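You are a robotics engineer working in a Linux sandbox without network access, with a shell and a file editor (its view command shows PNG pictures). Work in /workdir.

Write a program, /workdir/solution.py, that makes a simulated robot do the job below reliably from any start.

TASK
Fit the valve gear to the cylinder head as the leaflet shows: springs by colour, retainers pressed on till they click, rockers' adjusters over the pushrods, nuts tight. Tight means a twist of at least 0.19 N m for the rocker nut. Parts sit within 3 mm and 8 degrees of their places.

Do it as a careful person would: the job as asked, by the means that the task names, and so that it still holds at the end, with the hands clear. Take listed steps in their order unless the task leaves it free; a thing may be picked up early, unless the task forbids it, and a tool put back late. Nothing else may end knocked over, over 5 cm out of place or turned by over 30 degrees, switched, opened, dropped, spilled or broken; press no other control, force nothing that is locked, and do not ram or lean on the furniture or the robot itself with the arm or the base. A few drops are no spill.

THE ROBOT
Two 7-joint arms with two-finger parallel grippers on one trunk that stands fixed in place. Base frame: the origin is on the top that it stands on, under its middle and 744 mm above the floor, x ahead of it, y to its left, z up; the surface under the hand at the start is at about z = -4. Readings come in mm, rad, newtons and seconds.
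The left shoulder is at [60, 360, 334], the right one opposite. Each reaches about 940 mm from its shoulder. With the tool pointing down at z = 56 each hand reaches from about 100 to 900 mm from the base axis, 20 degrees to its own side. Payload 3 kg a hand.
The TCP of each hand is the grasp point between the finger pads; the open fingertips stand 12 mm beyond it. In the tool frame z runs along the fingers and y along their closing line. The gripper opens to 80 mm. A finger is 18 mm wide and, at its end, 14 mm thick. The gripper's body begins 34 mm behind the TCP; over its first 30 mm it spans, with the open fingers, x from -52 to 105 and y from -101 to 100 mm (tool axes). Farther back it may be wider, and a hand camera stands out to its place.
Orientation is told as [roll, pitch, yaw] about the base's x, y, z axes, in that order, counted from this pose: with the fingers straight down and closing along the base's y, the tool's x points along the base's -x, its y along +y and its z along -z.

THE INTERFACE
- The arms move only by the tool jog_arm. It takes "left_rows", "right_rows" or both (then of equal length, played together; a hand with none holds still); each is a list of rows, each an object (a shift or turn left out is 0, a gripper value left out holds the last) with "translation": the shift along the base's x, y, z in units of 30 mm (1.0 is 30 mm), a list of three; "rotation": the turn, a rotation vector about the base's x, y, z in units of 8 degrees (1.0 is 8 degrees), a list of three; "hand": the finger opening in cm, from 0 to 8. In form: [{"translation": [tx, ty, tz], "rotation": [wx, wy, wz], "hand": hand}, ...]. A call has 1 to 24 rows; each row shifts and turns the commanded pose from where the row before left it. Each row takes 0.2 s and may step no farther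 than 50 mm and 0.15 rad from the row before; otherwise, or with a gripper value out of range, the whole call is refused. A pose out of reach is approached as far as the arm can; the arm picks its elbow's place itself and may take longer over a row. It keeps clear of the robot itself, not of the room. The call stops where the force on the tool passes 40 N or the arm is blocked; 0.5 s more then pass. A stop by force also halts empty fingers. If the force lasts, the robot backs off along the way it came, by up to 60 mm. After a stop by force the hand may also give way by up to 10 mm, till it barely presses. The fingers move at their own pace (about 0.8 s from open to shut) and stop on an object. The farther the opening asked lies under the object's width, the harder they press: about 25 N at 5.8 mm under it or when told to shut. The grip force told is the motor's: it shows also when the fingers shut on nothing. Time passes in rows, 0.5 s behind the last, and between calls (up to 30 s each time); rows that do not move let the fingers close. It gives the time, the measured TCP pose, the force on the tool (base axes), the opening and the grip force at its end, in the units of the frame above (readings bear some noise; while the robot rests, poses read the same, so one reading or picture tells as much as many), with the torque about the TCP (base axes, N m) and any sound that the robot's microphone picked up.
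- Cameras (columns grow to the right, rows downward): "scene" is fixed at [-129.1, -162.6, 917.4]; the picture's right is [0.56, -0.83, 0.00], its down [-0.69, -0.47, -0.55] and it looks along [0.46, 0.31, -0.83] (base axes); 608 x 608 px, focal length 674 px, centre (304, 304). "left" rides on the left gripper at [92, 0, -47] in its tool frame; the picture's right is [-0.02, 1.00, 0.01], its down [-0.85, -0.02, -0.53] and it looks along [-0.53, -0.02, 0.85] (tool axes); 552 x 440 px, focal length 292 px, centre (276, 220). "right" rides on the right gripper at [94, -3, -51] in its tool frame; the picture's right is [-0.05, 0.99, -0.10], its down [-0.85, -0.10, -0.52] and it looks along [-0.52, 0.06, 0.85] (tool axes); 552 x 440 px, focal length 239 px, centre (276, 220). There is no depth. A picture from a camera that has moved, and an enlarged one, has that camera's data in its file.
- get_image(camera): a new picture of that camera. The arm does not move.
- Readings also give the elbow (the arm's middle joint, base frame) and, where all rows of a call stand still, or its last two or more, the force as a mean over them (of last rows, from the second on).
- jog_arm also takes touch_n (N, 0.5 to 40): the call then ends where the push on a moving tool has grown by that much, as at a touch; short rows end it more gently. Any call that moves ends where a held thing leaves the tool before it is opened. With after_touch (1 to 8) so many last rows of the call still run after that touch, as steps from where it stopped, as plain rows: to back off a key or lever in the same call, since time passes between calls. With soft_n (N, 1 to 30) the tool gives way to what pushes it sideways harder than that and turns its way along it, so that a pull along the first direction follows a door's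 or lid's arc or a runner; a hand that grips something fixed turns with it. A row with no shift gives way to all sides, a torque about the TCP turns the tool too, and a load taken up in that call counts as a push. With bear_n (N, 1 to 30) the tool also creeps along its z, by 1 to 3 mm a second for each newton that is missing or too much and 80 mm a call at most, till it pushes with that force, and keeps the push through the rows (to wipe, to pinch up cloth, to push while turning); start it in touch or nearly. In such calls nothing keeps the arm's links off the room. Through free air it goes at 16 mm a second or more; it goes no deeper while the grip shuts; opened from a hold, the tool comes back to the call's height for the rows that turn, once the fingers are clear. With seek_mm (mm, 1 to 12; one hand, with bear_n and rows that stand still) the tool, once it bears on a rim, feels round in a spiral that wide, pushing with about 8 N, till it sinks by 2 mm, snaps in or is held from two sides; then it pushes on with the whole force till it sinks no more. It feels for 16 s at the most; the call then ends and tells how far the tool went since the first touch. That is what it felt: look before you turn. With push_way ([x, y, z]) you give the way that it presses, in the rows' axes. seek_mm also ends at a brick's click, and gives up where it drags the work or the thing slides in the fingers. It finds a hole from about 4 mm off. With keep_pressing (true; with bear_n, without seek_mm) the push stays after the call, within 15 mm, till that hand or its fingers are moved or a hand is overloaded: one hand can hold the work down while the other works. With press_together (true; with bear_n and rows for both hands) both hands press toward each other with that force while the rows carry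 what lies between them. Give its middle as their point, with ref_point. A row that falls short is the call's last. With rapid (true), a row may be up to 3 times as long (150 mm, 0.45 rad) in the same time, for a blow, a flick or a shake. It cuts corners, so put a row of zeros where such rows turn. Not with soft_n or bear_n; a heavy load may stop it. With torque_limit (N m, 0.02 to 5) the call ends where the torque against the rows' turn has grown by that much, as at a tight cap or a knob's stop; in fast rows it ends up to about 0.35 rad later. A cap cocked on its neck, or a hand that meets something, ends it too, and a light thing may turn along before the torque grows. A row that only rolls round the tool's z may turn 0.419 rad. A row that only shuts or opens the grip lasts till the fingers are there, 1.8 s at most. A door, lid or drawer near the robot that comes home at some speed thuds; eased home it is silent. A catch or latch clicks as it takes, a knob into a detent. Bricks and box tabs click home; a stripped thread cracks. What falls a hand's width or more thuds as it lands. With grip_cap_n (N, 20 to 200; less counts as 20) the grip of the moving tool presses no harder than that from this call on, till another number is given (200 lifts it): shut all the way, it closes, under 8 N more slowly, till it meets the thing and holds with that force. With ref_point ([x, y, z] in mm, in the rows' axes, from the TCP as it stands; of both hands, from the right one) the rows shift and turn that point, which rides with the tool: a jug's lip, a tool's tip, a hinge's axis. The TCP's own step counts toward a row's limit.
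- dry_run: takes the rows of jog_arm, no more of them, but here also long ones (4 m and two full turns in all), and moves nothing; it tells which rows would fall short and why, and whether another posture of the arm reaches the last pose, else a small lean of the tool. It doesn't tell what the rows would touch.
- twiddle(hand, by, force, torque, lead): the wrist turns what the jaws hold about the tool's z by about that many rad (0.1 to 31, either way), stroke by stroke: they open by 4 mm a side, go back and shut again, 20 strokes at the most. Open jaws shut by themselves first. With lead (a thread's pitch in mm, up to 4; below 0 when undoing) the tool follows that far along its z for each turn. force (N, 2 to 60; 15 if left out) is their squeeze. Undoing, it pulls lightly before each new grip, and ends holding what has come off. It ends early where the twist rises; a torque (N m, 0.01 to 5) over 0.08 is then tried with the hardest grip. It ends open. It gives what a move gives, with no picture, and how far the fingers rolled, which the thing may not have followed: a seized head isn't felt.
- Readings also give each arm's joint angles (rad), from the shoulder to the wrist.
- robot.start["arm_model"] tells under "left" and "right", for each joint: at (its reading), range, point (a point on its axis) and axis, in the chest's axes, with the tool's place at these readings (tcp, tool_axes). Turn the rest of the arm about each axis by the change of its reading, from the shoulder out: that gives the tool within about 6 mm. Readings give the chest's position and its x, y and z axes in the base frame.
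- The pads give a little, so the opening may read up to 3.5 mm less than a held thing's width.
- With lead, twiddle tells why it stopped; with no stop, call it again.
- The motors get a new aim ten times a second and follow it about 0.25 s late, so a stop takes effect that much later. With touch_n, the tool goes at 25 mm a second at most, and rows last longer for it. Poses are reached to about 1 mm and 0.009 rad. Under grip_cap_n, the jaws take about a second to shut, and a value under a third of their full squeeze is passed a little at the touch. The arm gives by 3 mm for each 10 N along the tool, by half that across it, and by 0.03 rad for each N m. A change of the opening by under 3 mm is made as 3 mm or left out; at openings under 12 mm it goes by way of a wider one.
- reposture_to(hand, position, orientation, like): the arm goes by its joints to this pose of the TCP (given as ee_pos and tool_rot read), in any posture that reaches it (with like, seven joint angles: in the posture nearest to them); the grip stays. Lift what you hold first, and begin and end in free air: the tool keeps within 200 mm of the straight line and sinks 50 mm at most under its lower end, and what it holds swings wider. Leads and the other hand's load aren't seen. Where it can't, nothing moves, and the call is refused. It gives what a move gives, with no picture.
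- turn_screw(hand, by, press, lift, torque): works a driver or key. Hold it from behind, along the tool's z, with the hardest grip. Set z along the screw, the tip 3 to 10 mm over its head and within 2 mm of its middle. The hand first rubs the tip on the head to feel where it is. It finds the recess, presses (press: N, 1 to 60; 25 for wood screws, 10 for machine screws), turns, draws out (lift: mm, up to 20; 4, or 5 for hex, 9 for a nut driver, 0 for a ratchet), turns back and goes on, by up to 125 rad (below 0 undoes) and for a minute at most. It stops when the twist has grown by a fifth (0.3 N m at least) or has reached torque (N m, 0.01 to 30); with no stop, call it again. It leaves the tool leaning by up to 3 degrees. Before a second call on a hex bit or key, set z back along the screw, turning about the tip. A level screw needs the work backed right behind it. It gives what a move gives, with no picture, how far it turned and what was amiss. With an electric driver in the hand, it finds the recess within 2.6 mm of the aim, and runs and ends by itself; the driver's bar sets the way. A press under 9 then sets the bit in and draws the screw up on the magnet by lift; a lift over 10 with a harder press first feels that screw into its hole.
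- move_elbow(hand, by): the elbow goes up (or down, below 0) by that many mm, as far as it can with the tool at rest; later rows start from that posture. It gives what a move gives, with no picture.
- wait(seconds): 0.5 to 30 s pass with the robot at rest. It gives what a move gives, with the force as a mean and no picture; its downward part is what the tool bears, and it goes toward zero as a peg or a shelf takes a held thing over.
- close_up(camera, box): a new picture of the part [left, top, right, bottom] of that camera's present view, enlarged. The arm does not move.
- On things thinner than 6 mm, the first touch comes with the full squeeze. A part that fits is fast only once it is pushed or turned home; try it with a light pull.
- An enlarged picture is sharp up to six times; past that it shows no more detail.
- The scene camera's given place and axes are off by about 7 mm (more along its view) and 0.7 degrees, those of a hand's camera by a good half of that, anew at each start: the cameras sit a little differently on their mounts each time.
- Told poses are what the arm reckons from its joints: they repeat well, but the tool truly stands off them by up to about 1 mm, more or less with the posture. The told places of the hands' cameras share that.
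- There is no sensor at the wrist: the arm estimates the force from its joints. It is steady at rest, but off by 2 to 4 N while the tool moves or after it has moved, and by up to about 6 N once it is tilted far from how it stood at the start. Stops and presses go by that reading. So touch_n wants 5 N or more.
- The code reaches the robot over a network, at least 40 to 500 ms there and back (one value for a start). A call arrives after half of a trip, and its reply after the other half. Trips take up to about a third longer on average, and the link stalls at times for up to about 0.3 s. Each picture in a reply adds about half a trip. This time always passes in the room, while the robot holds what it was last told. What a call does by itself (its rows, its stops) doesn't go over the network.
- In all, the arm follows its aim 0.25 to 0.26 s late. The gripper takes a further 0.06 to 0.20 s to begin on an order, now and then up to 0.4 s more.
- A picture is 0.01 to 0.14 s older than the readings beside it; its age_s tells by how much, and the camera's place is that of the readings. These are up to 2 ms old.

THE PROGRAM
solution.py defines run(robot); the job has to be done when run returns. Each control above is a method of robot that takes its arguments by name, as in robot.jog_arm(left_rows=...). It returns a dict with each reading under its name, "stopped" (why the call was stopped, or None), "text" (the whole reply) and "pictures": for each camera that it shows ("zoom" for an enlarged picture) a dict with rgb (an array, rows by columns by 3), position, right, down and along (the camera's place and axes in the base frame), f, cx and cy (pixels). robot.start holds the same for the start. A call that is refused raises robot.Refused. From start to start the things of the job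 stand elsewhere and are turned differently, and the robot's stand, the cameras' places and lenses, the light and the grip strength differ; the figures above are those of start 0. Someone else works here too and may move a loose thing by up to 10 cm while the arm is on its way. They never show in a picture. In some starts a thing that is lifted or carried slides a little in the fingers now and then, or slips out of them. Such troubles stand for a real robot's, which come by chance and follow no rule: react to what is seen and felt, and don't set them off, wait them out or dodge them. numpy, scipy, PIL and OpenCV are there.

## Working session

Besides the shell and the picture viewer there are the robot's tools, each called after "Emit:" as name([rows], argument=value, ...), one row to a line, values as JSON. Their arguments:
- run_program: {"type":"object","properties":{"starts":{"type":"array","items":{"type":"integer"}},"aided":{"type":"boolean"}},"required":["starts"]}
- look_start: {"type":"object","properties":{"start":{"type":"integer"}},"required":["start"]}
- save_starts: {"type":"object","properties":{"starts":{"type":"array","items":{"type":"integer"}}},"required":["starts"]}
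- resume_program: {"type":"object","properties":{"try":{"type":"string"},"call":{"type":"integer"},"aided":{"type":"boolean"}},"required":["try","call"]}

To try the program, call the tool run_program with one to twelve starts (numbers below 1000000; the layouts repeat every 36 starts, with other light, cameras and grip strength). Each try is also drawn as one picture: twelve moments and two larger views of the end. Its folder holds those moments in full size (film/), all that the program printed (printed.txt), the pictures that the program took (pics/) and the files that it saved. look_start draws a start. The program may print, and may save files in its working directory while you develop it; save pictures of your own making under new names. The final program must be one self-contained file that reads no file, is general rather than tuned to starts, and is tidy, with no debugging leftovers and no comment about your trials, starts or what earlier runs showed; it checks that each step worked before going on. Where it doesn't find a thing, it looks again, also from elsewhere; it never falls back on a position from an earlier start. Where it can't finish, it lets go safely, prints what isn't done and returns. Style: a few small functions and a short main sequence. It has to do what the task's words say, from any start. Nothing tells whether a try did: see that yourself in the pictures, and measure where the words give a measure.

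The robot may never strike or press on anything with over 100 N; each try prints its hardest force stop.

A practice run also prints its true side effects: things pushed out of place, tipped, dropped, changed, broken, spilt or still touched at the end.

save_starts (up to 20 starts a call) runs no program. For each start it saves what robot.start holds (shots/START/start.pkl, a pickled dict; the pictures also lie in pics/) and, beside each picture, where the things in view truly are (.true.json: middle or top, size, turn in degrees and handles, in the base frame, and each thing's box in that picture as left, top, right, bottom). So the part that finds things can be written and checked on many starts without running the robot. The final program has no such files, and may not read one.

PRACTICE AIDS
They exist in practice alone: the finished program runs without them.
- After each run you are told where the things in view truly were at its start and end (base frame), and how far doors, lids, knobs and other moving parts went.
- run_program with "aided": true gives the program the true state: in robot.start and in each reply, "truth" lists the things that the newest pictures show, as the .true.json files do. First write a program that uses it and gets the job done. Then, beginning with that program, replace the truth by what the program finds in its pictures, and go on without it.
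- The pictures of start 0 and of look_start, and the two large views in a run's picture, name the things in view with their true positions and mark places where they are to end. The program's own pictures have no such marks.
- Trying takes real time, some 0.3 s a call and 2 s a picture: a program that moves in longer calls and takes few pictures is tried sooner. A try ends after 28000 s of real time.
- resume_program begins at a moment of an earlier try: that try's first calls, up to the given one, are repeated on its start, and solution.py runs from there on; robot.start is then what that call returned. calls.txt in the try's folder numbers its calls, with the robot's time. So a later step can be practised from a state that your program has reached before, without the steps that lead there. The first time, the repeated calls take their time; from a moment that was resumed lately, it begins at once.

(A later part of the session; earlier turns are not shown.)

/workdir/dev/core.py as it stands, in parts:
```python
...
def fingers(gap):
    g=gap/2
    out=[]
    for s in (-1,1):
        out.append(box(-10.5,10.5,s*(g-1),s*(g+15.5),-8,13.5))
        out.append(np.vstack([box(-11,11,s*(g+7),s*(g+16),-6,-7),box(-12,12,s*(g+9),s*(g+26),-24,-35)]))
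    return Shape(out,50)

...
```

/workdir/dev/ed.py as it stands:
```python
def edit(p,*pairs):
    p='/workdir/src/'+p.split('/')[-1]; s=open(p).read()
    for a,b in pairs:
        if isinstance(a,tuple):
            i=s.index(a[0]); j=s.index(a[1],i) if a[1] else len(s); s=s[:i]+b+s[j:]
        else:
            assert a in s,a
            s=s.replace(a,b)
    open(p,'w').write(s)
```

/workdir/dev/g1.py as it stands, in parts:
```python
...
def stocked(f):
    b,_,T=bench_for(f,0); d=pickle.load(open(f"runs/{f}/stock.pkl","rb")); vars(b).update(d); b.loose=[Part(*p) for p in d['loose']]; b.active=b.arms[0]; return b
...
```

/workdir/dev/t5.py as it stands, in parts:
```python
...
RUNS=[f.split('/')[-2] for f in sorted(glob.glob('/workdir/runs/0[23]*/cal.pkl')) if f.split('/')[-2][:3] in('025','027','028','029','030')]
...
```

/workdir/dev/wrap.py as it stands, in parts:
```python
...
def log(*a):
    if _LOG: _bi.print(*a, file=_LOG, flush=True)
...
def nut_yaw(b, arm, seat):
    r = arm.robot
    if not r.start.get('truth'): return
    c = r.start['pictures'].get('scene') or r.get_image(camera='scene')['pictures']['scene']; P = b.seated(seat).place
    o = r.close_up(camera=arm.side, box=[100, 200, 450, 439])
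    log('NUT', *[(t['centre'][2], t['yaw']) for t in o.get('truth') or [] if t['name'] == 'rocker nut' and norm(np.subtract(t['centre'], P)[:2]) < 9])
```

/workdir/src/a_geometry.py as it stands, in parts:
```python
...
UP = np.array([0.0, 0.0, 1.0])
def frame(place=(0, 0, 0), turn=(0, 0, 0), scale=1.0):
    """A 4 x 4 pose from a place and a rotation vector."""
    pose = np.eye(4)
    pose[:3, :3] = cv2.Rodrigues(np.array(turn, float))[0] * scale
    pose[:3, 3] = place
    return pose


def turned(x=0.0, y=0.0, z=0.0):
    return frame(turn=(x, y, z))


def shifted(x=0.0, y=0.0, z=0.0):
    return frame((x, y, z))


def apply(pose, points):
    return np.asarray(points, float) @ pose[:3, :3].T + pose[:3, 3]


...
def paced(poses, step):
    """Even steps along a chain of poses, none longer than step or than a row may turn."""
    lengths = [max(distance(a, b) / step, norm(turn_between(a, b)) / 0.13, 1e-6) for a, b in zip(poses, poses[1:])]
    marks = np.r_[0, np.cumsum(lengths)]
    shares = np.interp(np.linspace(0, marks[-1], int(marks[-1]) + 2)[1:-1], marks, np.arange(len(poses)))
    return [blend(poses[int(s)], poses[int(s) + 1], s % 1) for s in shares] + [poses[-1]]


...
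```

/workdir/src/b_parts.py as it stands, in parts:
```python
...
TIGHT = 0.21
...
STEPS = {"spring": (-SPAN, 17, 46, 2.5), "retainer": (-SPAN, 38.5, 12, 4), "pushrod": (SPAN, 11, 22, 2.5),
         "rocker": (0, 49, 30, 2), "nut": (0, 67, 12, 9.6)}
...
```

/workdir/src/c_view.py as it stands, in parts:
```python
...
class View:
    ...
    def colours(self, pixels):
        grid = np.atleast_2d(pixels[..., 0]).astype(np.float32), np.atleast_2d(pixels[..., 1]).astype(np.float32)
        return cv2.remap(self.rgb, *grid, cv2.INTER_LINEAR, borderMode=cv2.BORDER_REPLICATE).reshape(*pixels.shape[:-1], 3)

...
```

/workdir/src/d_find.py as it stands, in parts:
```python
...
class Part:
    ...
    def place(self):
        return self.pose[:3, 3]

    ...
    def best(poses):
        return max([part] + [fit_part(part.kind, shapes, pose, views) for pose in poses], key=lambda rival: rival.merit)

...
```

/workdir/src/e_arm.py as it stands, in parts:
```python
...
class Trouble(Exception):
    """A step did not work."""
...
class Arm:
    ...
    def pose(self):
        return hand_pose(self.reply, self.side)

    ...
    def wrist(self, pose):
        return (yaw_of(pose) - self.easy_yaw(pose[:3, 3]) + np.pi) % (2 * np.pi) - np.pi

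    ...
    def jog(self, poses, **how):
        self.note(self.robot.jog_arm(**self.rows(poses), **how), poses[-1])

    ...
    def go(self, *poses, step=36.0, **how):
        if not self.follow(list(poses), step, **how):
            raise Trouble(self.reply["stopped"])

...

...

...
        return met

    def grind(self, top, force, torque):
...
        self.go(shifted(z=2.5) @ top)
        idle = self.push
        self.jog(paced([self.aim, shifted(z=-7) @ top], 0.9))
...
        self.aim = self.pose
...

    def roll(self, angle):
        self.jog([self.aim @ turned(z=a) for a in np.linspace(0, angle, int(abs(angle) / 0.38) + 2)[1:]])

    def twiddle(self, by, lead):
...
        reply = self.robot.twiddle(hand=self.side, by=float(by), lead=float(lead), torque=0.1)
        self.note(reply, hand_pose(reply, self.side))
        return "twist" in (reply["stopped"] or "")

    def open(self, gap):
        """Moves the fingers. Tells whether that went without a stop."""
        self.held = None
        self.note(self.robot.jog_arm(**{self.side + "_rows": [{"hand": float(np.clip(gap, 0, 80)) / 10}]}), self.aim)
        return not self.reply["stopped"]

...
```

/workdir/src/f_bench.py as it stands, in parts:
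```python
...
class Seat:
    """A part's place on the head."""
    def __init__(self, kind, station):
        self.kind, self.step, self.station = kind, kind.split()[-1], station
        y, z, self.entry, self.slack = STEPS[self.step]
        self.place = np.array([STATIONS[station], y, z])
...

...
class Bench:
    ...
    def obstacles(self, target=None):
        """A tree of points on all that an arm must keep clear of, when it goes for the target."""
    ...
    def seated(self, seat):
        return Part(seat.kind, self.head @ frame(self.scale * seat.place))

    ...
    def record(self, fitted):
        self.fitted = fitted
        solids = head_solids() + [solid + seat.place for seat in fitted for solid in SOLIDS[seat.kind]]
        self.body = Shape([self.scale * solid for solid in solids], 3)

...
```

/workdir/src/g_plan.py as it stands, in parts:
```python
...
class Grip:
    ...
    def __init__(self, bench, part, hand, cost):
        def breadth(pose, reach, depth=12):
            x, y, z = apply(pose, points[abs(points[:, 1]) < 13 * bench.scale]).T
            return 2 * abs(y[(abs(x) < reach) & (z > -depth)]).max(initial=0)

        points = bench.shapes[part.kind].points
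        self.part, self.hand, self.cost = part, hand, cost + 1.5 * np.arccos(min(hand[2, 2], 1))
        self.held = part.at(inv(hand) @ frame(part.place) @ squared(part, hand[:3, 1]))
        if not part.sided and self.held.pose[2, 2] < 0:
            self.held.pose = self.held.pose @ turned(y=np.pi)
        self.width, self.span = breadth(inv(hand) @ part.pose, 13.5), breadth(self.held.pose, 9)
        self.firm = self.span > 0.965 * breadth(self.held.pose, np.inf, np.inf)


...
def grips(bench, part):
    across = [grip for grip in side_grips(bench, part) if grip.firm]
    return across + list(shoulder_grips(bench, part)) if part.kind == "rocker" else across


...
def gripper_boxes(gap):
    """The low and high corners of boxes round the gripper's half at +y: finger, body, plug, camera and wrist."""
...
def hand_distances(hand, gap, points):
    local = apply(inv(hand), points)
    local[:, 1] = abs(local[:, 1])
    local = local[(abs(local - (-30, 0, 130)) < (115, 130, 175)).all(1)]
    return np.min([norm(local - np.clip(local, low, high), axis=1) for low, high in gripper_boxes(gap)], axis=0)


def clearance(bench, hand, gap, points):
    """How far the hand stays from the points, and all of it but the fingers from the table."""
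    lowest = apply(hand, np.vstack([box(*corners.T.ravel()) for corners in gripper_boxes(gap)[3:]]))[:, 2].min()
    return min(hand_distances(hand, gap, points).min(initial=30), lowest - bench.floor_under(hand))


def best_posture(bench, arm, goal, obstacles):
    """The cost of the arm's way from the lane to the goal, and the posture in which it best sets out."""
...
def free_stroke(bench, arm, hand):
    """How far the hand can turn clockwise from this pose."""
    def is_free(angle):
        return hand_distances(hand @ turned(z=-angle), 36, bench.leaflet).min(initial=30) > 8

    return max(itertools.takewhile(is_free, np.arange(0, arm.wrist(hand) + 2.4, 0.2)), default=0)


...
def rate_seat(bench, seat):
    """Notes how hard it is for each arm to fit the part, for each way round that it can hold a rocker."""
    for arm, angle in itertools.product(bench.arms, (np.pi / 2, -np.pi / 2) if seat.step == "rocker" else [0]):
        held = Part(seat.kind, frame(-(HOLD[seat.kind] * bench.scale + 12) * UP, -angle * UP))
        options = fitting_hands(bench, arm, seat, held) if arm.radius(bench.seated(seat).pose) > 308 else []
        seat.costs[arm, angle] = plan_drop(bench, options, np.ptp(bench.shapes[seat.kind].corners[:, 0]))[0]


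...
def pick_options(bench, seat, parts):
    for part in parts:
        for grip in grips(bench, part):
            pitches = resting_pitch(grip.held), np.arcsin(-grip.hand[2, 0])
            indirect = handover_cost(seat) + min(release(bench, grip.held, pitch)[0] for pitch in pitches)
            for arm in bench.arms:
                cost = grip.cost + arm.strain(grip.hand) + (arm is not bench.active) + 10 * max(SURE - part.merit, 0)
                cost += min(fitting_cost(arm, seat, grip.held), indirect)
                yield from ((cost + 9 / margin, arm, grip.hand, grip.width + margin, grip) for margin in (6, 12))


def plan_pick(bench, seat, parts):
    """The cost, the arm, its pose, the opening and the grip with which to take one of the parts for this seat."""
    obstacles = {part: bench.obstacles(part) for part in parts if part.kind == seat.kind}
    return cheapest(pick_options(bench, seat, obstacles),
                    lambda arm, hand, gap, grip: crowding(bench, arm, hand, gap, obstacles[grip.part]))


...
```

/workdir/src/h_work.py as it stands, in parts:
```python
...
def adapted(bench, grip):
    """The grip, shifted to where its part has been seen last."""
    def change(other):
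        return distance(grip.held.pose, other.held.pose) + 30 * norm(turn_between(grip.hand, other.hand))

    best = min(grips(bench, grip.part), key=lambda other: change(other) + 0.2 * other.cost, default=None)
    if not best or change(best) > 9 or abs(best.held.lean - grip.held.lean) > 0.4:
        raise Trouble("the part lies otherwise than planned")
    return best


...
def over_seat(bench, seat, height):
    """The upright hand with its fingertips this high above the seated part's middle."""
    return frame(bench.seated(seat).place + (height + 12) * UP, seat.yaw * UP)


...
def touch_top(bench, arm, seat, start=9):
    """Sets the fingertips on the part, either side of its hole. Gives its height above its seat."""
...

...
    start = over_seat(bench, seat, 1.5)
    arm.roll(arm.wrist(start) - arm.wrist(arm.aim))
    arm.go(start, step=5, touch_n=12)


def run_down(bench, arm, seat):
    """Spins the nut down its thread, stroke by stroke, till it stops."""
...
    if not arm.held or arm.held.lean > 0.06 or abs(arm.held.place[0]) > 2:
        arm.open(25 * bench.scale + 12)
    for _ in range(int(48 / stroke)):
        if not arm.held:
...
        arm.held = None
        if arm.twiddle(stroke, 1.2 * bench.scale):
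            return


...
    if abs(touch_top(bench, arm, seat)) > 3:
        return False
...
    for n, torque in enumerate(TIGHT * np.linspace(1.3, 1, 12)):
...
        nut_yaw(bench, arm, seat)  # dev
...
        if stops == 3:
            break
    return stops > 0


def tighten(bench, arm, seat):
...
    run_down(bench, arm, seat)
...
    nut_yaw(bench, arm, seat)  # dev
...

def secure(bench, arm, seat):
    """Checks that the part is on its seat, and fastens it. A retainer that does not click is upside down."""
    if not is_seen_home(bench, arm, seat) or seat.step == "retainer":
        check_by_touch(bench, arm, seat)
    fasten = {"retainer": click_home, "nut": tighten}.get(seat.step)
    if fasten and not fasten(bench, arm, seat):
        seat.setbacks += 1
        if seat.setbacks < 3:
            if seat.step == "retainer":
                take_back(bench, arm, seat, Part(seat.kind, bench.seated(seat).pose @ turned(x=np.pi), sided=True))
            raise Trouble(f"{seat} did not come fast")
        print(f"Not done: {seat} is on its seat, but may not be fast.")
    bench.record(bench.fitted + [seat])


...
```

```bash
cd /workdir/dev; python3 - <<'E'
from ed import edit
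edit('f_bench.py',('self.yaw, self.snug, self.setbacks, self.costs, self.rests = None, False, 0, {}, []','self.yaw, self.setbacks, self.costs, self.rests = None, 0, {}, []'))
edit('e_arm.py',
(('    def grind(','    def roll('),'''    def twist(self, way_in, torque):
        """Goes the way in, then turns clockwise slowly. Tells whether it met the torque."""
        self.jog(way_in + [way_in[-1] @ turned(z=-0.04 * n) for n in range(1, 11)], torque_limit=float(torque))
        return "torque" in (self.reply["stopped"] or "")

    def wrench(self, torque):
        """Twists what stands between the fingers, with the hardest grip."""
        start, gap = self.aim, self.gap
        self.open(0)
        met = self.twist([self.aim], torque)
        self.open(gap)
        self.go(start)
        return met

    def grind(self, top, force, torque):
        """Twists with the fingertips pressed on a face. Also gives how far the hand has drifted along its x and y."""
        self.go(shifted(z=2.5) @ top)
        idle = self.push
        self.jog(paced([self.aim, shifted(z=-7) @ top], 0.9))
        start, pressed = self.pose, shifted(z=-np.clip((force + idle - self.push) / 2.6, 1, 4.5)) @ self.aim
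        met = not self.reply["stopped"] and self.twist(paced([self.aim, pressed], 1.2), torque)
        drift = (inv(start) @ self.pose)[:2, 3]
        self.jog(paced([self.aim, shifted(z=5 if self.reply["stopped"] else 14) @ self.aim], 4))
        self.aim = self.pose
        return met, drift

'''),
('''    def twiddle(self, by, lead, torque):
        """Turns a nut between the fingers. Tells whether it has met the torque."""''','''    def twiddle(self, by, lead):
        """Spins a nut between the fingers. Tells whether it has run home."""'''),
('torque=torque)\n        self.note','torque=0.1)\n        self.note'))
edit('h_work.py',
(('def run_down(','def secure('),'''def straddle(bench, arm, seat):
    start = over_seat(bench, seat, 1.5)
    arm.roll(arm.wrist(start) - arm.wrist(arm.aim))
    arm.go(start, step=5, touch_n=12)


def run_down(bench, arm, seat):
    """Spins the nut down its thread, stroke by stroke, till it stops."""
    stroke = max(free_stroke(bench, arm, over_seat(bench, seat, 1.5)), 0.6)
    if not arm.held or arm.held.lean > 0.06 or abs(arm.held.place[0]) > 2:
        arm.open(25 * bench.scale + 12)
    for _ in range(int(48 / stroke)):
        if not arm.held:
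            straddle(bench, arm, seat)
        arm.held = None
        if arm.twiddle(stroke, 1.2 * bench.scale):
            return


def grind_tight(bench, arm, seat):
    """Twists the nut by its top. A hand that drifts bears on one spot only, so it is tilted off that spot."""
    if abs(touch_top(bench, arm, seat)) > 3:
        return False
    top, tilt, stops = frame((*bench.seated(seat).place[:2], arm.pose[2, 3]), seat.yaw * UP), np.zeros(2), 0
    for n, torque in enumerate(TIGHT * np.linspace(1.3, 1, 12)):
        met, drift = arm.grind(top @ turned(z=-0.13 * (n % 3)) @ turned(*tilt), 25 / bench.scale, torque)
        log('twist', f'{"S" * met}({drift[0]:.1f},{drift[1]:.1f})')  # dev
        nut_yaw(bench, arm, seat)  # dev
        tilt, stops = np.clip(tilt - 0.004 * drift, -0.05, 0.05), stops + met
        if stops == 3:
            break
    return stops > 0


def tighten(bench, arm, seat):
    """Tells whether the nut has come tight. Where the pads slip on its side, the fingertips finish it from above."""
    run_down(bench, arm, seat)
    straddle(bench, arm, seat)
    nut_yaw(bench, arm, seat)  # dev
    met = [arm.wrench(share * TIGHT) for share in (1.25, 1.25, 1)]
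    log('twist', 'W' + ''.join(str(int(m)) for m in met))  # dev
    nut_yaw(bench, arm, seat)  # dev
    return all(met) or grind_tight(bench, arm, seat) or any(met)


'''))
E
cd ..; python3 dev/mk.py; grep -n "def turned" -A3 src/a_geometry.py; cat dev/g2.py; sed -n 1,200p dev/g1.py
```

```text
LINT name nut_yaw
LINT global grind_tight nut_yaw
LINT global tighten nut_yaw
31:def turned(x=0.0, y=0.0, z=0.0):
32-    return frame(turn=(x, y, z))
33-
34-
# g2.py layout step station [x y] : why no way
from g1 import *
def clouds(b,target):
    d=dict(FEET=p4.FEET,leaflet=b.leaflet,rack=b.rack,wall=b.wall,head=apply(b.head,b.body.points))
    d.update({f'{p.kind}{p.place[:2].round()}':b.points(p) for p in b.loose if p is not target})
    if target and b.points(target)[:,2].min()<b.board-5: d['mat']=b.mat-1.5*UP
    return d
def why(b,arm,goal,gap,target):
    lane,hover,near=route(b,arm,goal); C=clouds(b,target)
    poses=[goal]+[blend(near,hover,s) for s in (.2,.45,.7,1)]+[blend(hover,lane,.5),lane]
    r=min([(hand_distances(p,gap,c).min(initial=30),k,i) for k,c in C.items() for i,p in enumerate(poses) if len(c)]+[(clearance(b,goal,gap,np.zeros((0,3))),'floor',0)])
    path,swings=[lane,hover,near,goal],np.array([0,.7,-.7,1.4,-1.4]); steps,misses=[arm.postures(path[0],swings)],[]
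    for pose in paced(path,40):
        q,m=arm.chain.reach(steps[-1],pose); steps.append(q); misses.append(m)
    Q=np.vstack(steps); other=[o for o in b.arms if o is not arm][0]; B=arm.chain.balls(Q)
    S=np.array([300*np.minimum(Q-arm.chain.low,arm.chain.high-Q).min(1),norm(B[:,:3,None]-B[:,None,7:],axis=3).min((1,2))-127,norm(B[:,3:,None]-other.chain.balls(other.at_rest)[0],axis=3).min((1,2))-148,OB.query(B[:,3:9],distance_upper_bound=120)[0].min(1)-58,B[...,2].min(1)-b.board-60]).reshape(5,-1,5).min(1)
    S=np.vstack([S,np.where(np.max(misses,0)<1,99,-99)]); k=S.min(0).argmax()
    return min(r[0]-1,(S.min(0)[k]-3)/3),f'{arm.side} z {goal[:3,2]} y {goal[:3,1]} gap {gap:.0f} room {r[0]:.1f} {r[1]} at {r[2]} | swing {swings[k]} {"joint self other obst floor miss".split()[S[:,k].argmin()]} {S[:,k].min():.0f}'
np.set_printoptions(precision=2,suppress=True,linewidth=200)
R={int(f[9:])%36:f for f in RUNS}
for spec in sys.argv[1:]:
    L,step,st,*xy=spec.split(','); b=stocked(R[int(L)]); st=int(st)-1
    done=list(itertools.takewhile(lambda s:s!=(step,st),itertools.product(STEPS,range(4))))
    mk=lambda s,n:Seat(b.colours[n] if s=='spring' else s,n)
    b.record([mk(*d) for d in done]); seat=mk(step,st)
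    T=min(b.loose,key=lambda p:norm(p.place[:2]-np.float64(xy))) if xy else None
    b.loose=[p for p in b.loose if p is T or (p.kind.split()[-1] not in [d[0] for d in done] and p.kind!=seat.kind)]; OB=b.obstacles(T)
    print('==',spec,R[int(L)],'head',b.head[:3,3],round(yaw_of(b.head),2),'s',round(b.scale,2),'board',round(b.board),T and T.place,'seat',b.seated(seat).place,[round(a.radius(b.seated(seat).pose)) for a in b.arms])
    if T: O=[(a,h,g) for c,a,h,g,_ in pick_options(b,seat,[T]) if c<np.inf and g-_.width<7]
    else: O=[(a,h,32) for arm in b.arms for c,a,h in fitting_hands(b,arm,seat,Part(seat.kind,shifted(z=-12-HOLD[seat.kind]))) if c<np.inf]
    print(len(O),'options',*[s for _,s in sorted((why(b,*o,T) for o in O),key=lambda w:-w[0])[:5]],sep='\n  ')
from t5 import *
import p4, multiprocessing as mp
p4.log=lambda *a:0
def rest(b,arm,seat):
    pl=plan_drop(b,resting_hands(b,arm,seat),arm.gap); g=chosen(pl)[1]; k=seat.kind
    q=Part(k,g@arm.held.pose); up=frame(q.place)@squared(q,UP); up=shifted(z=b.board-apply(up,b.shapes[k].corners)[:,2].min())@up
    b.loose.append(Part(k,up,.7)); seat.rests.append(q.place); return f'REST {q.place.round()} {q.lean:.2f} c {pl[0]:.1f}'
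def take(b,seat,parts):
    pl=plan_pick(b,seat,parts); arm,goal,gap,grip=chosen(pl); p=grip.part; b.swaps+=arm is not b.active; b.active=arm; q=best_posture(b,arm,goal,b.obstacles(p))[1]
    b.loose.remove(p); arm.held=grip.held; arm.reply=dict(arm.reply,**{arm.side+'_finger_gap':grip.width-1})
    return arm,pl[0]-min(seat.costs.values(),default=0),f'{seat} {arm.side[0]} {p.place.round()} lean {p.lean:.2f} tilt {np.arccos(min(1,goal[2,2])):.2f} q3 {q[2]:.1f} gap {gap:.0f} gc {grip.cost:.1f} held {grip.held.place.round(1)} {grip.held.lean:.2f} c {pl[0]:.1f}'
def sim(b,out):
    rests=b.swaps=0
    for step in STEPS:
      seats=[Seat(b.colours[st] if step=='spring' else step,st) for st in range(4)]
      for seat,part in list(hemmed_in(b,seats)):
        arm,c,s=take(b,seat,[part]); out.append(f'EARLY before {step}: {s} {rest(b,arm,seat)}')
      for seat in seats:
        rate_seat(b,seat); ok=False
        for it in range(6):
            t0=time.time()
            try:
                arm,c,s=take(b,seat,b.loose)
                if fitting_cost(arm,seat,arm.held)<handover_cost(seat):
                    pl=plan_drop(b,fitting_hands(b,arm,seat,arm.held),arm.gap)
                    if c>25 or pl[0]>14 or V: out.append(f'{s} FIT {pl[0]:.1f} t{time.time()-t0:.1f}')
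                    if pl[0]<np.inf: ok=True; break
                r=rest(b,arm,seat); rests+=1
                if V or it>1 or c>38 or time.time()-t0>12: out.append(f'{s} {r} t{time.time()-t0:.1f}')
            except Trouble as e: break
        if not ok: out.append(f'{seat} TROUBLE {np.array(list(seat.costs.values()))} {[np.r_[p.place.round(),p.lean] for p in b.loose if p.kind==seat.kind]} t{time.time()-t0:.1f}')
        b.record(b.fitted+[seat])
    return f'rests {rests} swaps {b.swaps}'
def stocked(f):
    b,_,T=bench_for(f,0); d=pickle.load(open(f"runs/{f}/stock.pkl","rb")); vars(b).update(d); b.loose=[Part(*p) for p in d['loose']]; b.active=b.arms[0]; return b
def one(f):
    out=[]; t0=time.time(); s=sim(stocked(f),out); return '\n   '.join([f'{f} L{int(f[9:])%36} {s} t{time.time()-t0:.0f}']+out)
V='-v' in sys.argv
if __name__=='__main__':
    A=[a for a in sys.argv[1:] if a!='-v']; R={int(f[9:])%36:f for f in RUNS if (not A or str(int(f[9:])%36) in A)}
    with mp.Pool(2) as P:
        for s in P.imap(one,[R[k] for k in sorted(R)]): print(s,flush=True)
```

```bash
cd /workdir; export OMP_NUM_THREADS=1 OPENBLAS_NUM_THREADS=1; PYTHONPATH=dev timeout 300 python3 dev/g2.py 10,retainer,3,177,300 10,retainer,3,174,390 10,spring,1,177,300 11,retainer,4,209,272 2>&1 | cut -c1-200; awk '/===== retainer 3/,0' runs/038_start46/log.txt | grep -a "^PICK\|dry_run" | cut -c1-260 | head -16
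```

```text
Traceback (most recent call last):
  File "/workdir/dev/g2.py", line 2, in <module>
    from g1 import *
  File "/workdir/dev/g1.py", line 1, in <module>
    from t5 import *
  File "/workdir/dev/t5.py", line 1, in <module>
    from p4 import *
  File "/workdir/dev/p4.py", line 3, in <module>
    load_src(globals(),'g')
    ~~~~~~~~^^^^^^^^^^^^^^^
  File "/workdir/dev/data.py", line 8, in load_src
    if f.split('/')[-1][0]<=upto: exec(compile(open(f).read(),f,'exec'),g)
                                  ~~~~^^^^^^^^^^^^^^^^^^^^^^^^^^^^^^^^^^^^
  File "/workdir/src/a_geometry.py", line 11, in <module>
    import cv2
ModuleNotFoundError: No module named 'cv2'
PICK retainer 3 right [177.63 300.2   13.36] lean 0.0 hand z [0.71 0.26 0.65] gap 38 held [  5.85   0.   -11.03] 0.86
  #523 dry_run r right hand would fall short: row 2, 3 (row 2: the arm would meet the robot's body; short by 99.0 mm and 0.0 rad; another posture of the arm reaches th
PICK retainer 3 left [177.63 300.2   13.36] lean 0.0 hand z [0.71 0.26 0.65] gap 38 held [  5.85   0.   -11.03] 0.86
  #527 dry_run l left hand would fall short: row 3 (row 3: the arm would meet the robot's body; short by 31.0 mm and 0.0 rad; another posture of the arm reaches the la
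PICK retainer 3 right [177.63 300.2   13.36] lean 0.0 hand z [ 0.27 -0.12  0.96] gap 38 held [ -2.39   0.   -13.73] 0.3
  #536 dry_run r right hand would fall short: row 2, 3 (row 2: the arm would meet the robot's body; short by 38.0 mm and 0.0 rad; no clear posture reaches the last pos
PICK retainer 3 right [177.63 300.2   13.36] lean 0.0 hand z [ 0.29 -0.05  0.96] gap 38 held [ -2.39  -0.   -13.73] 0.3
  #539 dry_run r right hand would fall short: row 2, 3 (row 2: the arm would meet the robot's body; short by 39.0 mm and 0.0 rad; no clear posture reaches the last pos
PICK retainer 3 right [177.63 300.2   13.36] lean 0.0 hand z [0.67 0.25 0.7 ] gap 38 held [  5.46   0.   -11.31] 0.8
  #543 dry_run r right hand would fall short: row 2, 3 (row 2: the arm would meet the robot's body; short by 100.0 mm and 0.0 rad; another posture of the arm reaches t
PICK retainer 3 left [177.63 300.2   13.36] lean 0.0 hand z [0.67 0.25 0.7 ] gap 38 held [  5.46   0.   -11.31] 0.8
  #551 dry_run l left hand would fall short: row 2, 3 (row 2: joint 4 at its end (1 is at the shoulder); short by 4.0 mm and 0.0 rad; another posture of the arm reache
PICK retainer 3 left [177.63 300.2   13.36] lean 0.0 hand z [0.74 0.28 0.61] gap 38 held [  8.28   0.   -12.44] 0.91
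  #557 dry_run l left hand would fall short: row 2, 3 (row 2: the arm would meet the robot's body; short by 4.0 mm and 0.0 rad; another posture of the arm reaches the 
PICK retainer 3 right [177.63 300.2   13.36] lean 0.0 hand z [0.74 0.28 0.61] gap 38 held [  8.28   0.   -12.44] 0.91
  #567 dry_run r right hand would fall short: row 2, 3 (row 2: the arm would meet the robot's body; short by 96.0 mm and 0.0 rad; another posture of the arm reaches th
```

```bash
cd /workdir; ls runs/038_start46/film | head -20; python3 - <<'E'
import cv2,glob
f=sorted(glob.glob('/workdir/runs/038_start46/film/*.png')); print(f[-3:])
im=cv2.imread('/workdir/runs/038_start46/film.png'); print(im.shape)
E
```

```text
00_0s.png
01_35s.png
02_87s.png
03_175s.png
04_246s.png
05_341s.png
06_533s.png
07_732s.png
08_919s.png
09_1077s.png
10_1331s.png
11_1495s.png
['/workdir/runs/038_start46/film/09_1077s.png', '/workdir/runs/038_start46/film/10_1331s.png', '/workdir/runs/038_start46/film/11_1495s.png']
(1000, 1280, 3)
```

```bash
cd /workdir; export OMP_NUM_THREADS=1 OPENBLAS_NUM_THREADS=1; timeout 400 python3 dev/g2.py 10,retainer,3,177,300 10,retainer,3,174,390 10,spring,1,177,300 11,retainer,4,209,272 2>&1 | cut -c1-200; awk '/===== retainer 3/,0' runs/038_start46/log.txt | grep -a "dry_run l" | cut -c1-520 | head -3
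```

```text
== 10,retainer,3,177,300 028_start46 head [262.7   85.15  56.08] -1.54 s 1.04 board 8 [177.41 300.33  12.52] seat [230.18  56.93  96.29] [348, 450]
577
  options
  left z [0.71 0.26 0.65] y [-0.35  0.94  0.  ] gap 32 room 2.1 FEET at 0 | swing 1.4 obst 20
  right z [0.71 0.26 0.65] y [-0.35  0.94  0.  ] gap 32 room 2.1 FEET at 0 | swing 0.0 obst 35
  left z [0.67 0.25 0.7 ] y [-0.35  0.94  0.  ] gap 32 room 2.0 FEET at 0 | swing 1.4 obst 20
  left z [0.74 0.28 0.61] y [-0.35  0.94  0.  ] gap 32 room 2.0 FEET at 0 | swing 0.0 joint 28
  right z [0.74 0.28 0.61] y [-0.35  0.94  0.  ] gap 32 room 2.0 FEET at 0 | swing 0.0 obst 25
== 10,retainer,3,174,390 028_start46 head [262.7   85.15  56.08] -1.54 s 1.04 board 8 [173.39 389.76  11.44] seat [230.18  56.93  96.29] [348, 450]
92
  options
  left z [0.75 0.24 0.61] y [-0.3   0.95  0.  ] gap 32 room 2.9 floor at 0 | swing -1.4 self 38
  left z [0.67 0.42 0.61] y [-0.54  0.84  0.  ] gap 32 room 2.7 FEET at 0 | swing -0.7 joint 37
  left z [0.75 0.24 0.61] y [-0.3   0.95  0.  ] gap 32 room 0.2 floor at 0 | swing -1.4 self 39
  left z [0.67 0.42 0.61] y [-0.54  0.84  0.  ] gap 32 room 0.2 floor at 0 | swing -0.7 joint 39
  left z [0.78 0.24 0.58] y [-0.3   0.95  0.  ] gap 32 room 0.1 floor at 0 | swing -1.4 self 41
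== 10,spring,1,177,300 028_start46 head [262.7   85.15  56.08] -1.54 s 1.04 board 8 [177.41 300.33  12.52] seat [226.66 165.49  73.84] [256, 551]
577
  options
  left z [0.71 0.26 0.65] y [-0.35  0.94  0.  ] gap 32 room 2.1 FEET at 0 | swing 1.4 obst 20
  right z [0.71 0.26 0.65] y [-0.35  0.94  0.  ] gap 32 room 2.1 FEET at 0 | swing 0.0 obst 35
  left z [0.67 0.25 0.7 ] y [-0.35  0.94  0.  ] gap 32 room 2.0 FEET at 0 | swing 1.4 obst 20
  left z [0.74 0.28 0.61] y [-0.35  0.94  0.  ] gap 32 room 2.0 FEET at 0 | swing 0.0 joint 28
  right z [0.74 0.28 0.61] y [-0.35  0.94  0.  ] gap 32 room 2.0 FEET at 0 | swing 0.0 obst 25
== 11,retainer,4,209,272 028_start47 head [260.71 109.53  60.11] -1.57 s 1.07 board 11 [208.82 272.09  15.31] seat [226.53  26.2  101.24] [373, 421]
672
  options
  right z [0. 0. 1.] y [0.48 0.88 0.  ] gap 32 room 0.0 FEET at 0 | swing 0.0 other 25
  right z [0. 0. 1.] y [0.48 0.88 0.  ] gap 32 room 0.0 FEET at 0 | swing 0.0 other 25
  right z [ 0.26 -0.14  0.96] y [0.48 0.88 0.  ] gap 32 room 0.0 FEET at 0 | swing 0.7 obst 22
  right z [ 0.26 -0.14  0.96] y [0.48 0.88 0.  ] gap 32 room 0.0 FEET at 0 | swing 0.7 obst 24
  right z [ 0.13 -0.07  0.99] y [0.48 0.88 0.  ] gap 32 room 0.0 FEET at 0 | swing 0.0 obst 26
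  #527 dry_run l left hand would fall short: row 3 (row 3: the arm would meet the robot's body; short by 31.0 mm and 0.0 rad; another posture of the arm reaches the la
  #551 dry_run l left hand would fall short: row 2, 3 (row 2: joint 4 at its end (1 is at the shoulder); short by 4.0 mm and 0.0 rad; another posture of the arm reache
  #557 dry_run l left hand would fall short: row 2, 3 (row 2: the arm would meet the robot's body; short by 4.0 mm and 0.0 rad; another posture of the arm reaches the 
```

View /workdir/runs/038_start46/film/00_0s.png

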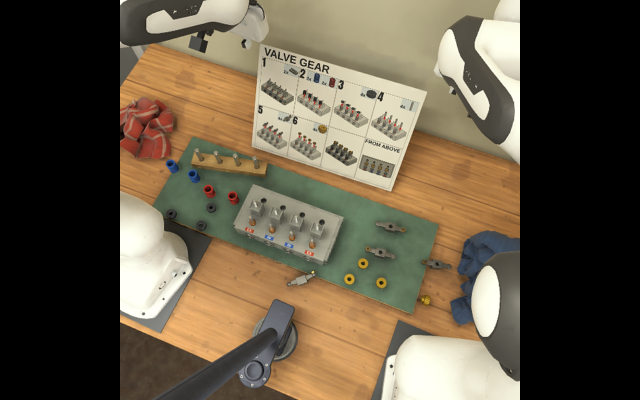

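```bash
cd /workdir/dev; python3 - <<'E'
from ed import edit
edit('g_plan.py',
('''        self.firm = self.span > 0.965 * breadth(self.held.pose, np.inf, np.inf)
''','''        self.firm, self.offset = self.span > 0.965 * breadth(self.held.pose, np.inf, np.inf), 0

    def off_centre(self, offset):
        """The same grip from further along the closing line, so that one finger first slides the part to the middle."""
        grip = copy.copy(self)
        grip.hand, grip.offset = self.hand @ shifted(y=offset), offset
        return grip
'''),
('''                yield from ((cost + 9 / margin, arm, grip.hand, grip.width + margin, grip) for margin in (6, 12))
''','''                for offset, margin in itertools.product(offsets, (6, 12)):
                    moved = grip.off_centre(offset)
                    yield cost + 9 / margin + 0.3 * abs(offset), arm, moved.hand, grip.width + margin + 2 * abs(offset), moved
'''),
('''    for part in parts:
        for grip in grips(bench, part):
''','''    for part in parts:
        offsets = (0, 7, -7, 15, -15) if part.kind == "retainer" and part.lean < 0.1 else [0]
        for grip in grips(bench, part):
'''))
edit('h_work.py',('''        raise Trouble("the part lies otherwise than planned")
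    return best
''','''        raise Trouble("the part lies otherwise than planned")
    return best.off_centre(grip.offset)
'''))
E
cd ..; sed -i 's/gap {gap:.0f} gc/gap {gap:.0f} off {grip.offset} gc/' dev/g1.py; export OMP_NUM_THREADS=1 OPENBLAS_NUM_THREADS=1; cat > dev/g3.py <<'E'
# g3.py L,step,station,x,y : best plans
from g1 import *
np.set_printoptions(precision=2,suppress=True,linewidth=200)
R={int(f[9:])%36:f for f in RUNS}
for spec in sys.argv[1:]:
    L,step,st,*xy=spec.split(','); b=stocked(R[int(L)]); st=int(st)-1
    done=list(itertools.takewhile(lambda s:s!=(step,st),itertools.product(STEPS,range(4))))
    mk=lambda s,n:Seat(b.colours[n] if s=='spring' else s,n)
    b.record([mk(*d) for d in done]); seat=mk(step,st)
    T=min(b.loose,key=lambda p:norm(p.place[:2]-np.float64(xy)))
    b.loose=[p for p in b.loose if p is T or (p.kind.split()[-1] not in [d[0] for d in done] and p.kind!=seat.kind)]; OB=b.obstacles(T)
    rate_seat(b,seat); print('==',spec,T.place)
    for i in range(4):
        t0=time.time(); pl=plan_pick(b,seat,[T])
        if pl[0]==np.inf: print('none',round(time.time()-t0,1)); break
        c,arm,h,gap,g=pl; bp=best_posture(b,arm,h,OB)
        print(f'{c:.1f} {arm.side} z {h[:3,2]} y {h[:3,1]} off {g.offset} gap {gap:.0f} room {clearance(b,h,gap,OB.data):.1f} post {bp[0]:.1f} swing {bp[1][2]:.1f} t{time.time()-t0:.1f}'); arm.failures.append((h,38))
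E
timeout 550 python3 dev/g3.py 10,retainer,3,177,300 10,retainer,3,174,390 > /tmp/a.txt 2>&1 & timeout 550 python3 dev/g3.py 11,retainer,4,209,272 16,retainer,4,138,456 13,retainer,4,188,419 > /tmp/b.txt 2>&1; wait; cat /tmp/a.txt /tmp/b.txt
```

```text
== 10,retainer,3,177,300 [177.41 300.33  12.52]
28.0 left z [0.71 0.26 0.65] y [-0.35  0.94  0.  ] off 0 gap 38 room 1.7 post 1.3 swing 0.0 t4.4
29.0 right z [0.71 0.26 0.65] y [-0.35  0.94  0.  ] off 0 gap 38 room 1.7 post 0.8 swing 0.0 t4.3
34.8 right z [ 0.23 -0.19  0.96] y [-0.64 -0.77  0.  ] off -15 gap 68 room 1.8 post 2.8 swing 0.0 t5.5
41.3 right z [ 0.29 -0.05  0.96] y [-0.17 -0.99  0.  ] off 15 gap 68 room 1.2 post 1.1 swing 0.0 t6.4
== 10,retainer,3,174,390 [173.39 389.76  11.44]
34.5 left z [0.75 0.24 0.61] y [-0.3   0.95  0.  ] off 0 gap 38 room 2.9 post 0.8 swing 0.0 t1.3
44.6 left z [0.67 0.42 0.61] y [-0.54  0.84  0.  ] off 0 gap 38 room 2.7 post 0.8 swing 0.0 t1.2
62.2 left z [0.76 0.03 0.65] y [-0.04  1.    0.  ] off 15 gap 68 room 1.1 post 1.0 swing 0.0 t1.1
70.2 left z [0.76 0.03 0.65] y [-0.04  1.    0.  ] off 15 gap 68 room 1.1 post 1.0 swing 0.0 t1.2
== 11,retainer,4,209,272 [208.82 272.09  15.31]
none 8.3
== 16,retainer,4,138,456 [137.37 456.28  -2.57]
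22.0 left z [0.46 0.6  0.65] y [-0.8  0.6  0. ] off 0 gap 35 room 4.8 post 1.0 swing 0.0 t1.3
28.4 left z [0.09 0.75 0.65] y [-0.99  0.12  0.  ] off 0 gap 35 room 4.1 post 1.0 swing 0.0 t1.1
37.7 left z [0.6  0.47 0.65] y [-0.61  0.79  0.  ] off 7 gap 49 room 4.8 post 1.0 swing 0.0 t1.2
46.6 left z [0.29 0.7  0.65] y [-0.93  0.38  0.  ] off 0 gap 35 room 4.8 post 1.0 swing 0.0 t1.5
== 13,retainer,4,188,419 [187.75 419.11   9.16]
19.1 left z [0.53 0.48 0.7 ] y [-0.67  0.74  0.  ] off 0 gap 37 room 9.3 post 0.9 swing 0.0 t1.7
22.7 left z [ 0.68 -0.22  0.7 ] y [0.31 0.95 0.  ] off 0 gap 37 room 9.3 post 1.3 swing 0.0 t1.0
27.9 left z [0.22 0.68 0.7 ] y [-0.95  0.31  0.  ] off 0 gap 37 room 9.3 post 1.6 swing 0.0 t0.9
33.9 left z [0.7  0.15 0.7 ] y [-0.21  0.98  0.  ] off 0 gap 37 room 6.7 post 0.9 swing 0.0 t0.8
```

```bash
cd /workdir; export OMP_NUM_THREADS=1 OPENBLAS_NUM_THREADS=1; python3 - <<'E'
s=open('/workdir/dev/g2.py').read()
s=s.replace("def why(",'''def hand_distances(hand,gap,points):
    local=apply(inv(hand),points); local[:,1]=abs(local[:,1]); local=local[(abs(local-(-30,0,130))<(115,130,175)).all(1)]
    D=np.array([norm(local-np.clip(local,lo,hi),axis=1)+np.minimum(np.maximum(lo-local,local-hi).max(1),0) for lo,hi in gripper_boxes(gap)])
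    return (D.min(),D.min(1).argmin()) if D.size else (30,-1)
def why(''',1).replace("(hand_distances(p,gap,c).min(initial=30),k,i)","(lambda d:(d[0],f'{k}/box{d[1]}',i))(hand_distances(p,gap,c))").replace("g-_.width<7","g-_.width-2*abs(_.offset)<7").replace("[:5]]","[:9]]")
open('/workdir/dev/g2.py','w').write(s)
E
timeout 550 python3 dev/g2.py 11,retainer,4,209,272 > /tmp/a.txt 2>&1 & timeout 550 python3 dev/g2.py 10,retainer,3,177,300 > /tmp/b.txt 2>&1; wait; cut -c1-170 /tmp/a.txt /tmp/b.txt; python3 -c "
import cv2
im=cv2.imread('/workdir/runs/028_start47/pics/000_scene.png'); print(im.shape); cv2.imwrite('/tmp/a.png',cv2.resize(im[150:420,0:360],None,fx=2,fy=2,interpolation=cv2.INTER_CUBIC))"
```

```text
== 11,retainer,4,209,272 028_start47 head [260.71 109.53  60.11] -1.57 s 1.07 board 11 [208.82 272.09  15.31] seat [226.53  26.2  101.24] [373, 421]
3360
  options
  right z [0. 0. 1.] y [-0.48 -0.88  0.  ] gap 46 room -0.7 head/box2 at 0 | swing 0.7 other 25
  right z [0. 0. 1.] y [-0.48 -0.88  0.  ] gap 62 room -0.7 head/box2 at 0 | swing 0.7 other 25
  right z [0. 0. 1.] y [-0.48 -0.88  0.  ] gap 32 room -0.7 head/box2 at 0 | swing 0.7 other 25
  right z [0. 0. 1.] y [-0.24 -0.97  0.  ] gap 62 room -2.1 head/box2 at 0 | swing 0.7 other 25
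  right z [0. 0. 1.] y [-0.48 -0.88  0.  ] gap 32 room -2.5 head/box5 at 0 | swing 0.7 other 25
  right z [0. 0. 1.] y [-0.48 -0.88  0.  ] gap 46 room -2.5 head/box5 at 0 | swing 0.7 other 25
  right z [0. 0. 1.] y [-0.48 -0.88  0.  ] gap 62 room -2.5 head/box5 at 0 | swing 0.7 other 25
  right z [0. 0. 1.] y [-0.24 -0.97  0.  ] gap 62 room -2.5 head/box5 at 0 | swing 0.7 other 25
  right z [0. 0. 1.] y [-0.48 -0.88  0.  ] gap 46 room -3.3 head/box5 at 0 | swing 0.7 other 23
== 10,retainer,3,177,300 028_start46 head [262.7   85.15  56.08] -1.54 s 1.04 board 8 [177.41 300.33  12.52] seat [230.18  56.93  96.29] [348, 450]
2885
  options
  right z [ 0.23 -0.19  0.96] y [-0.64 -0.77  0.  ] gap 62 room 2.4 FEET/box4 at 0 | swing 0.7 obst 13
  left z [0.71 0.26 0.65] y [-0.35  0.94  0.  ] gap 32 room 2.1 FEET/box0 at 0 | swing 1.4 obst 20
  right z [0.71 0.26 0.65] y [-0.35  0.94  0.  ] gap 32 room 2.1 FEET/box0 at 0 | swing 0.0 obst 35
  left z [0.67 0.25 0.7 ] y [-0.35  0.94  0.  ] gap 32 room 2.0 FEET/box5 at 0 | swing 1.4 obst 20
  right z [ 0.29 -0.05  0.96] y [-0.17 -0.99  0.  ] gap 62 room 2.0 FEET/box4 at 0 | swing 0.0 obst 25
  left z [0.74 0.28 0.61] y [-0.35  0.94  0.  ] gap 32 room 2.0 FEET/box0 at 0 | swing 0.0 joint 28
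  right z [0.74 0.28 0.61] y [-0.35  0.94  0.  ] gap 32 room 2.0 FEET/box0 at 0 | swing 0.0 obst 25
  right z [0.67 0.25 0.7 ] y [-0.35  0.94  0.  ] gap 32 room 2.0 FEET/box5 at 1 | swing 0.0 obst 46
  right z [ 0.23 -0.19  0.96] y [-0.64 -0.77  0.  ] gap 62 room 1.8 FEET/box4 at 0 | swing 0.7 obst 11
(608, 608, 3)
```

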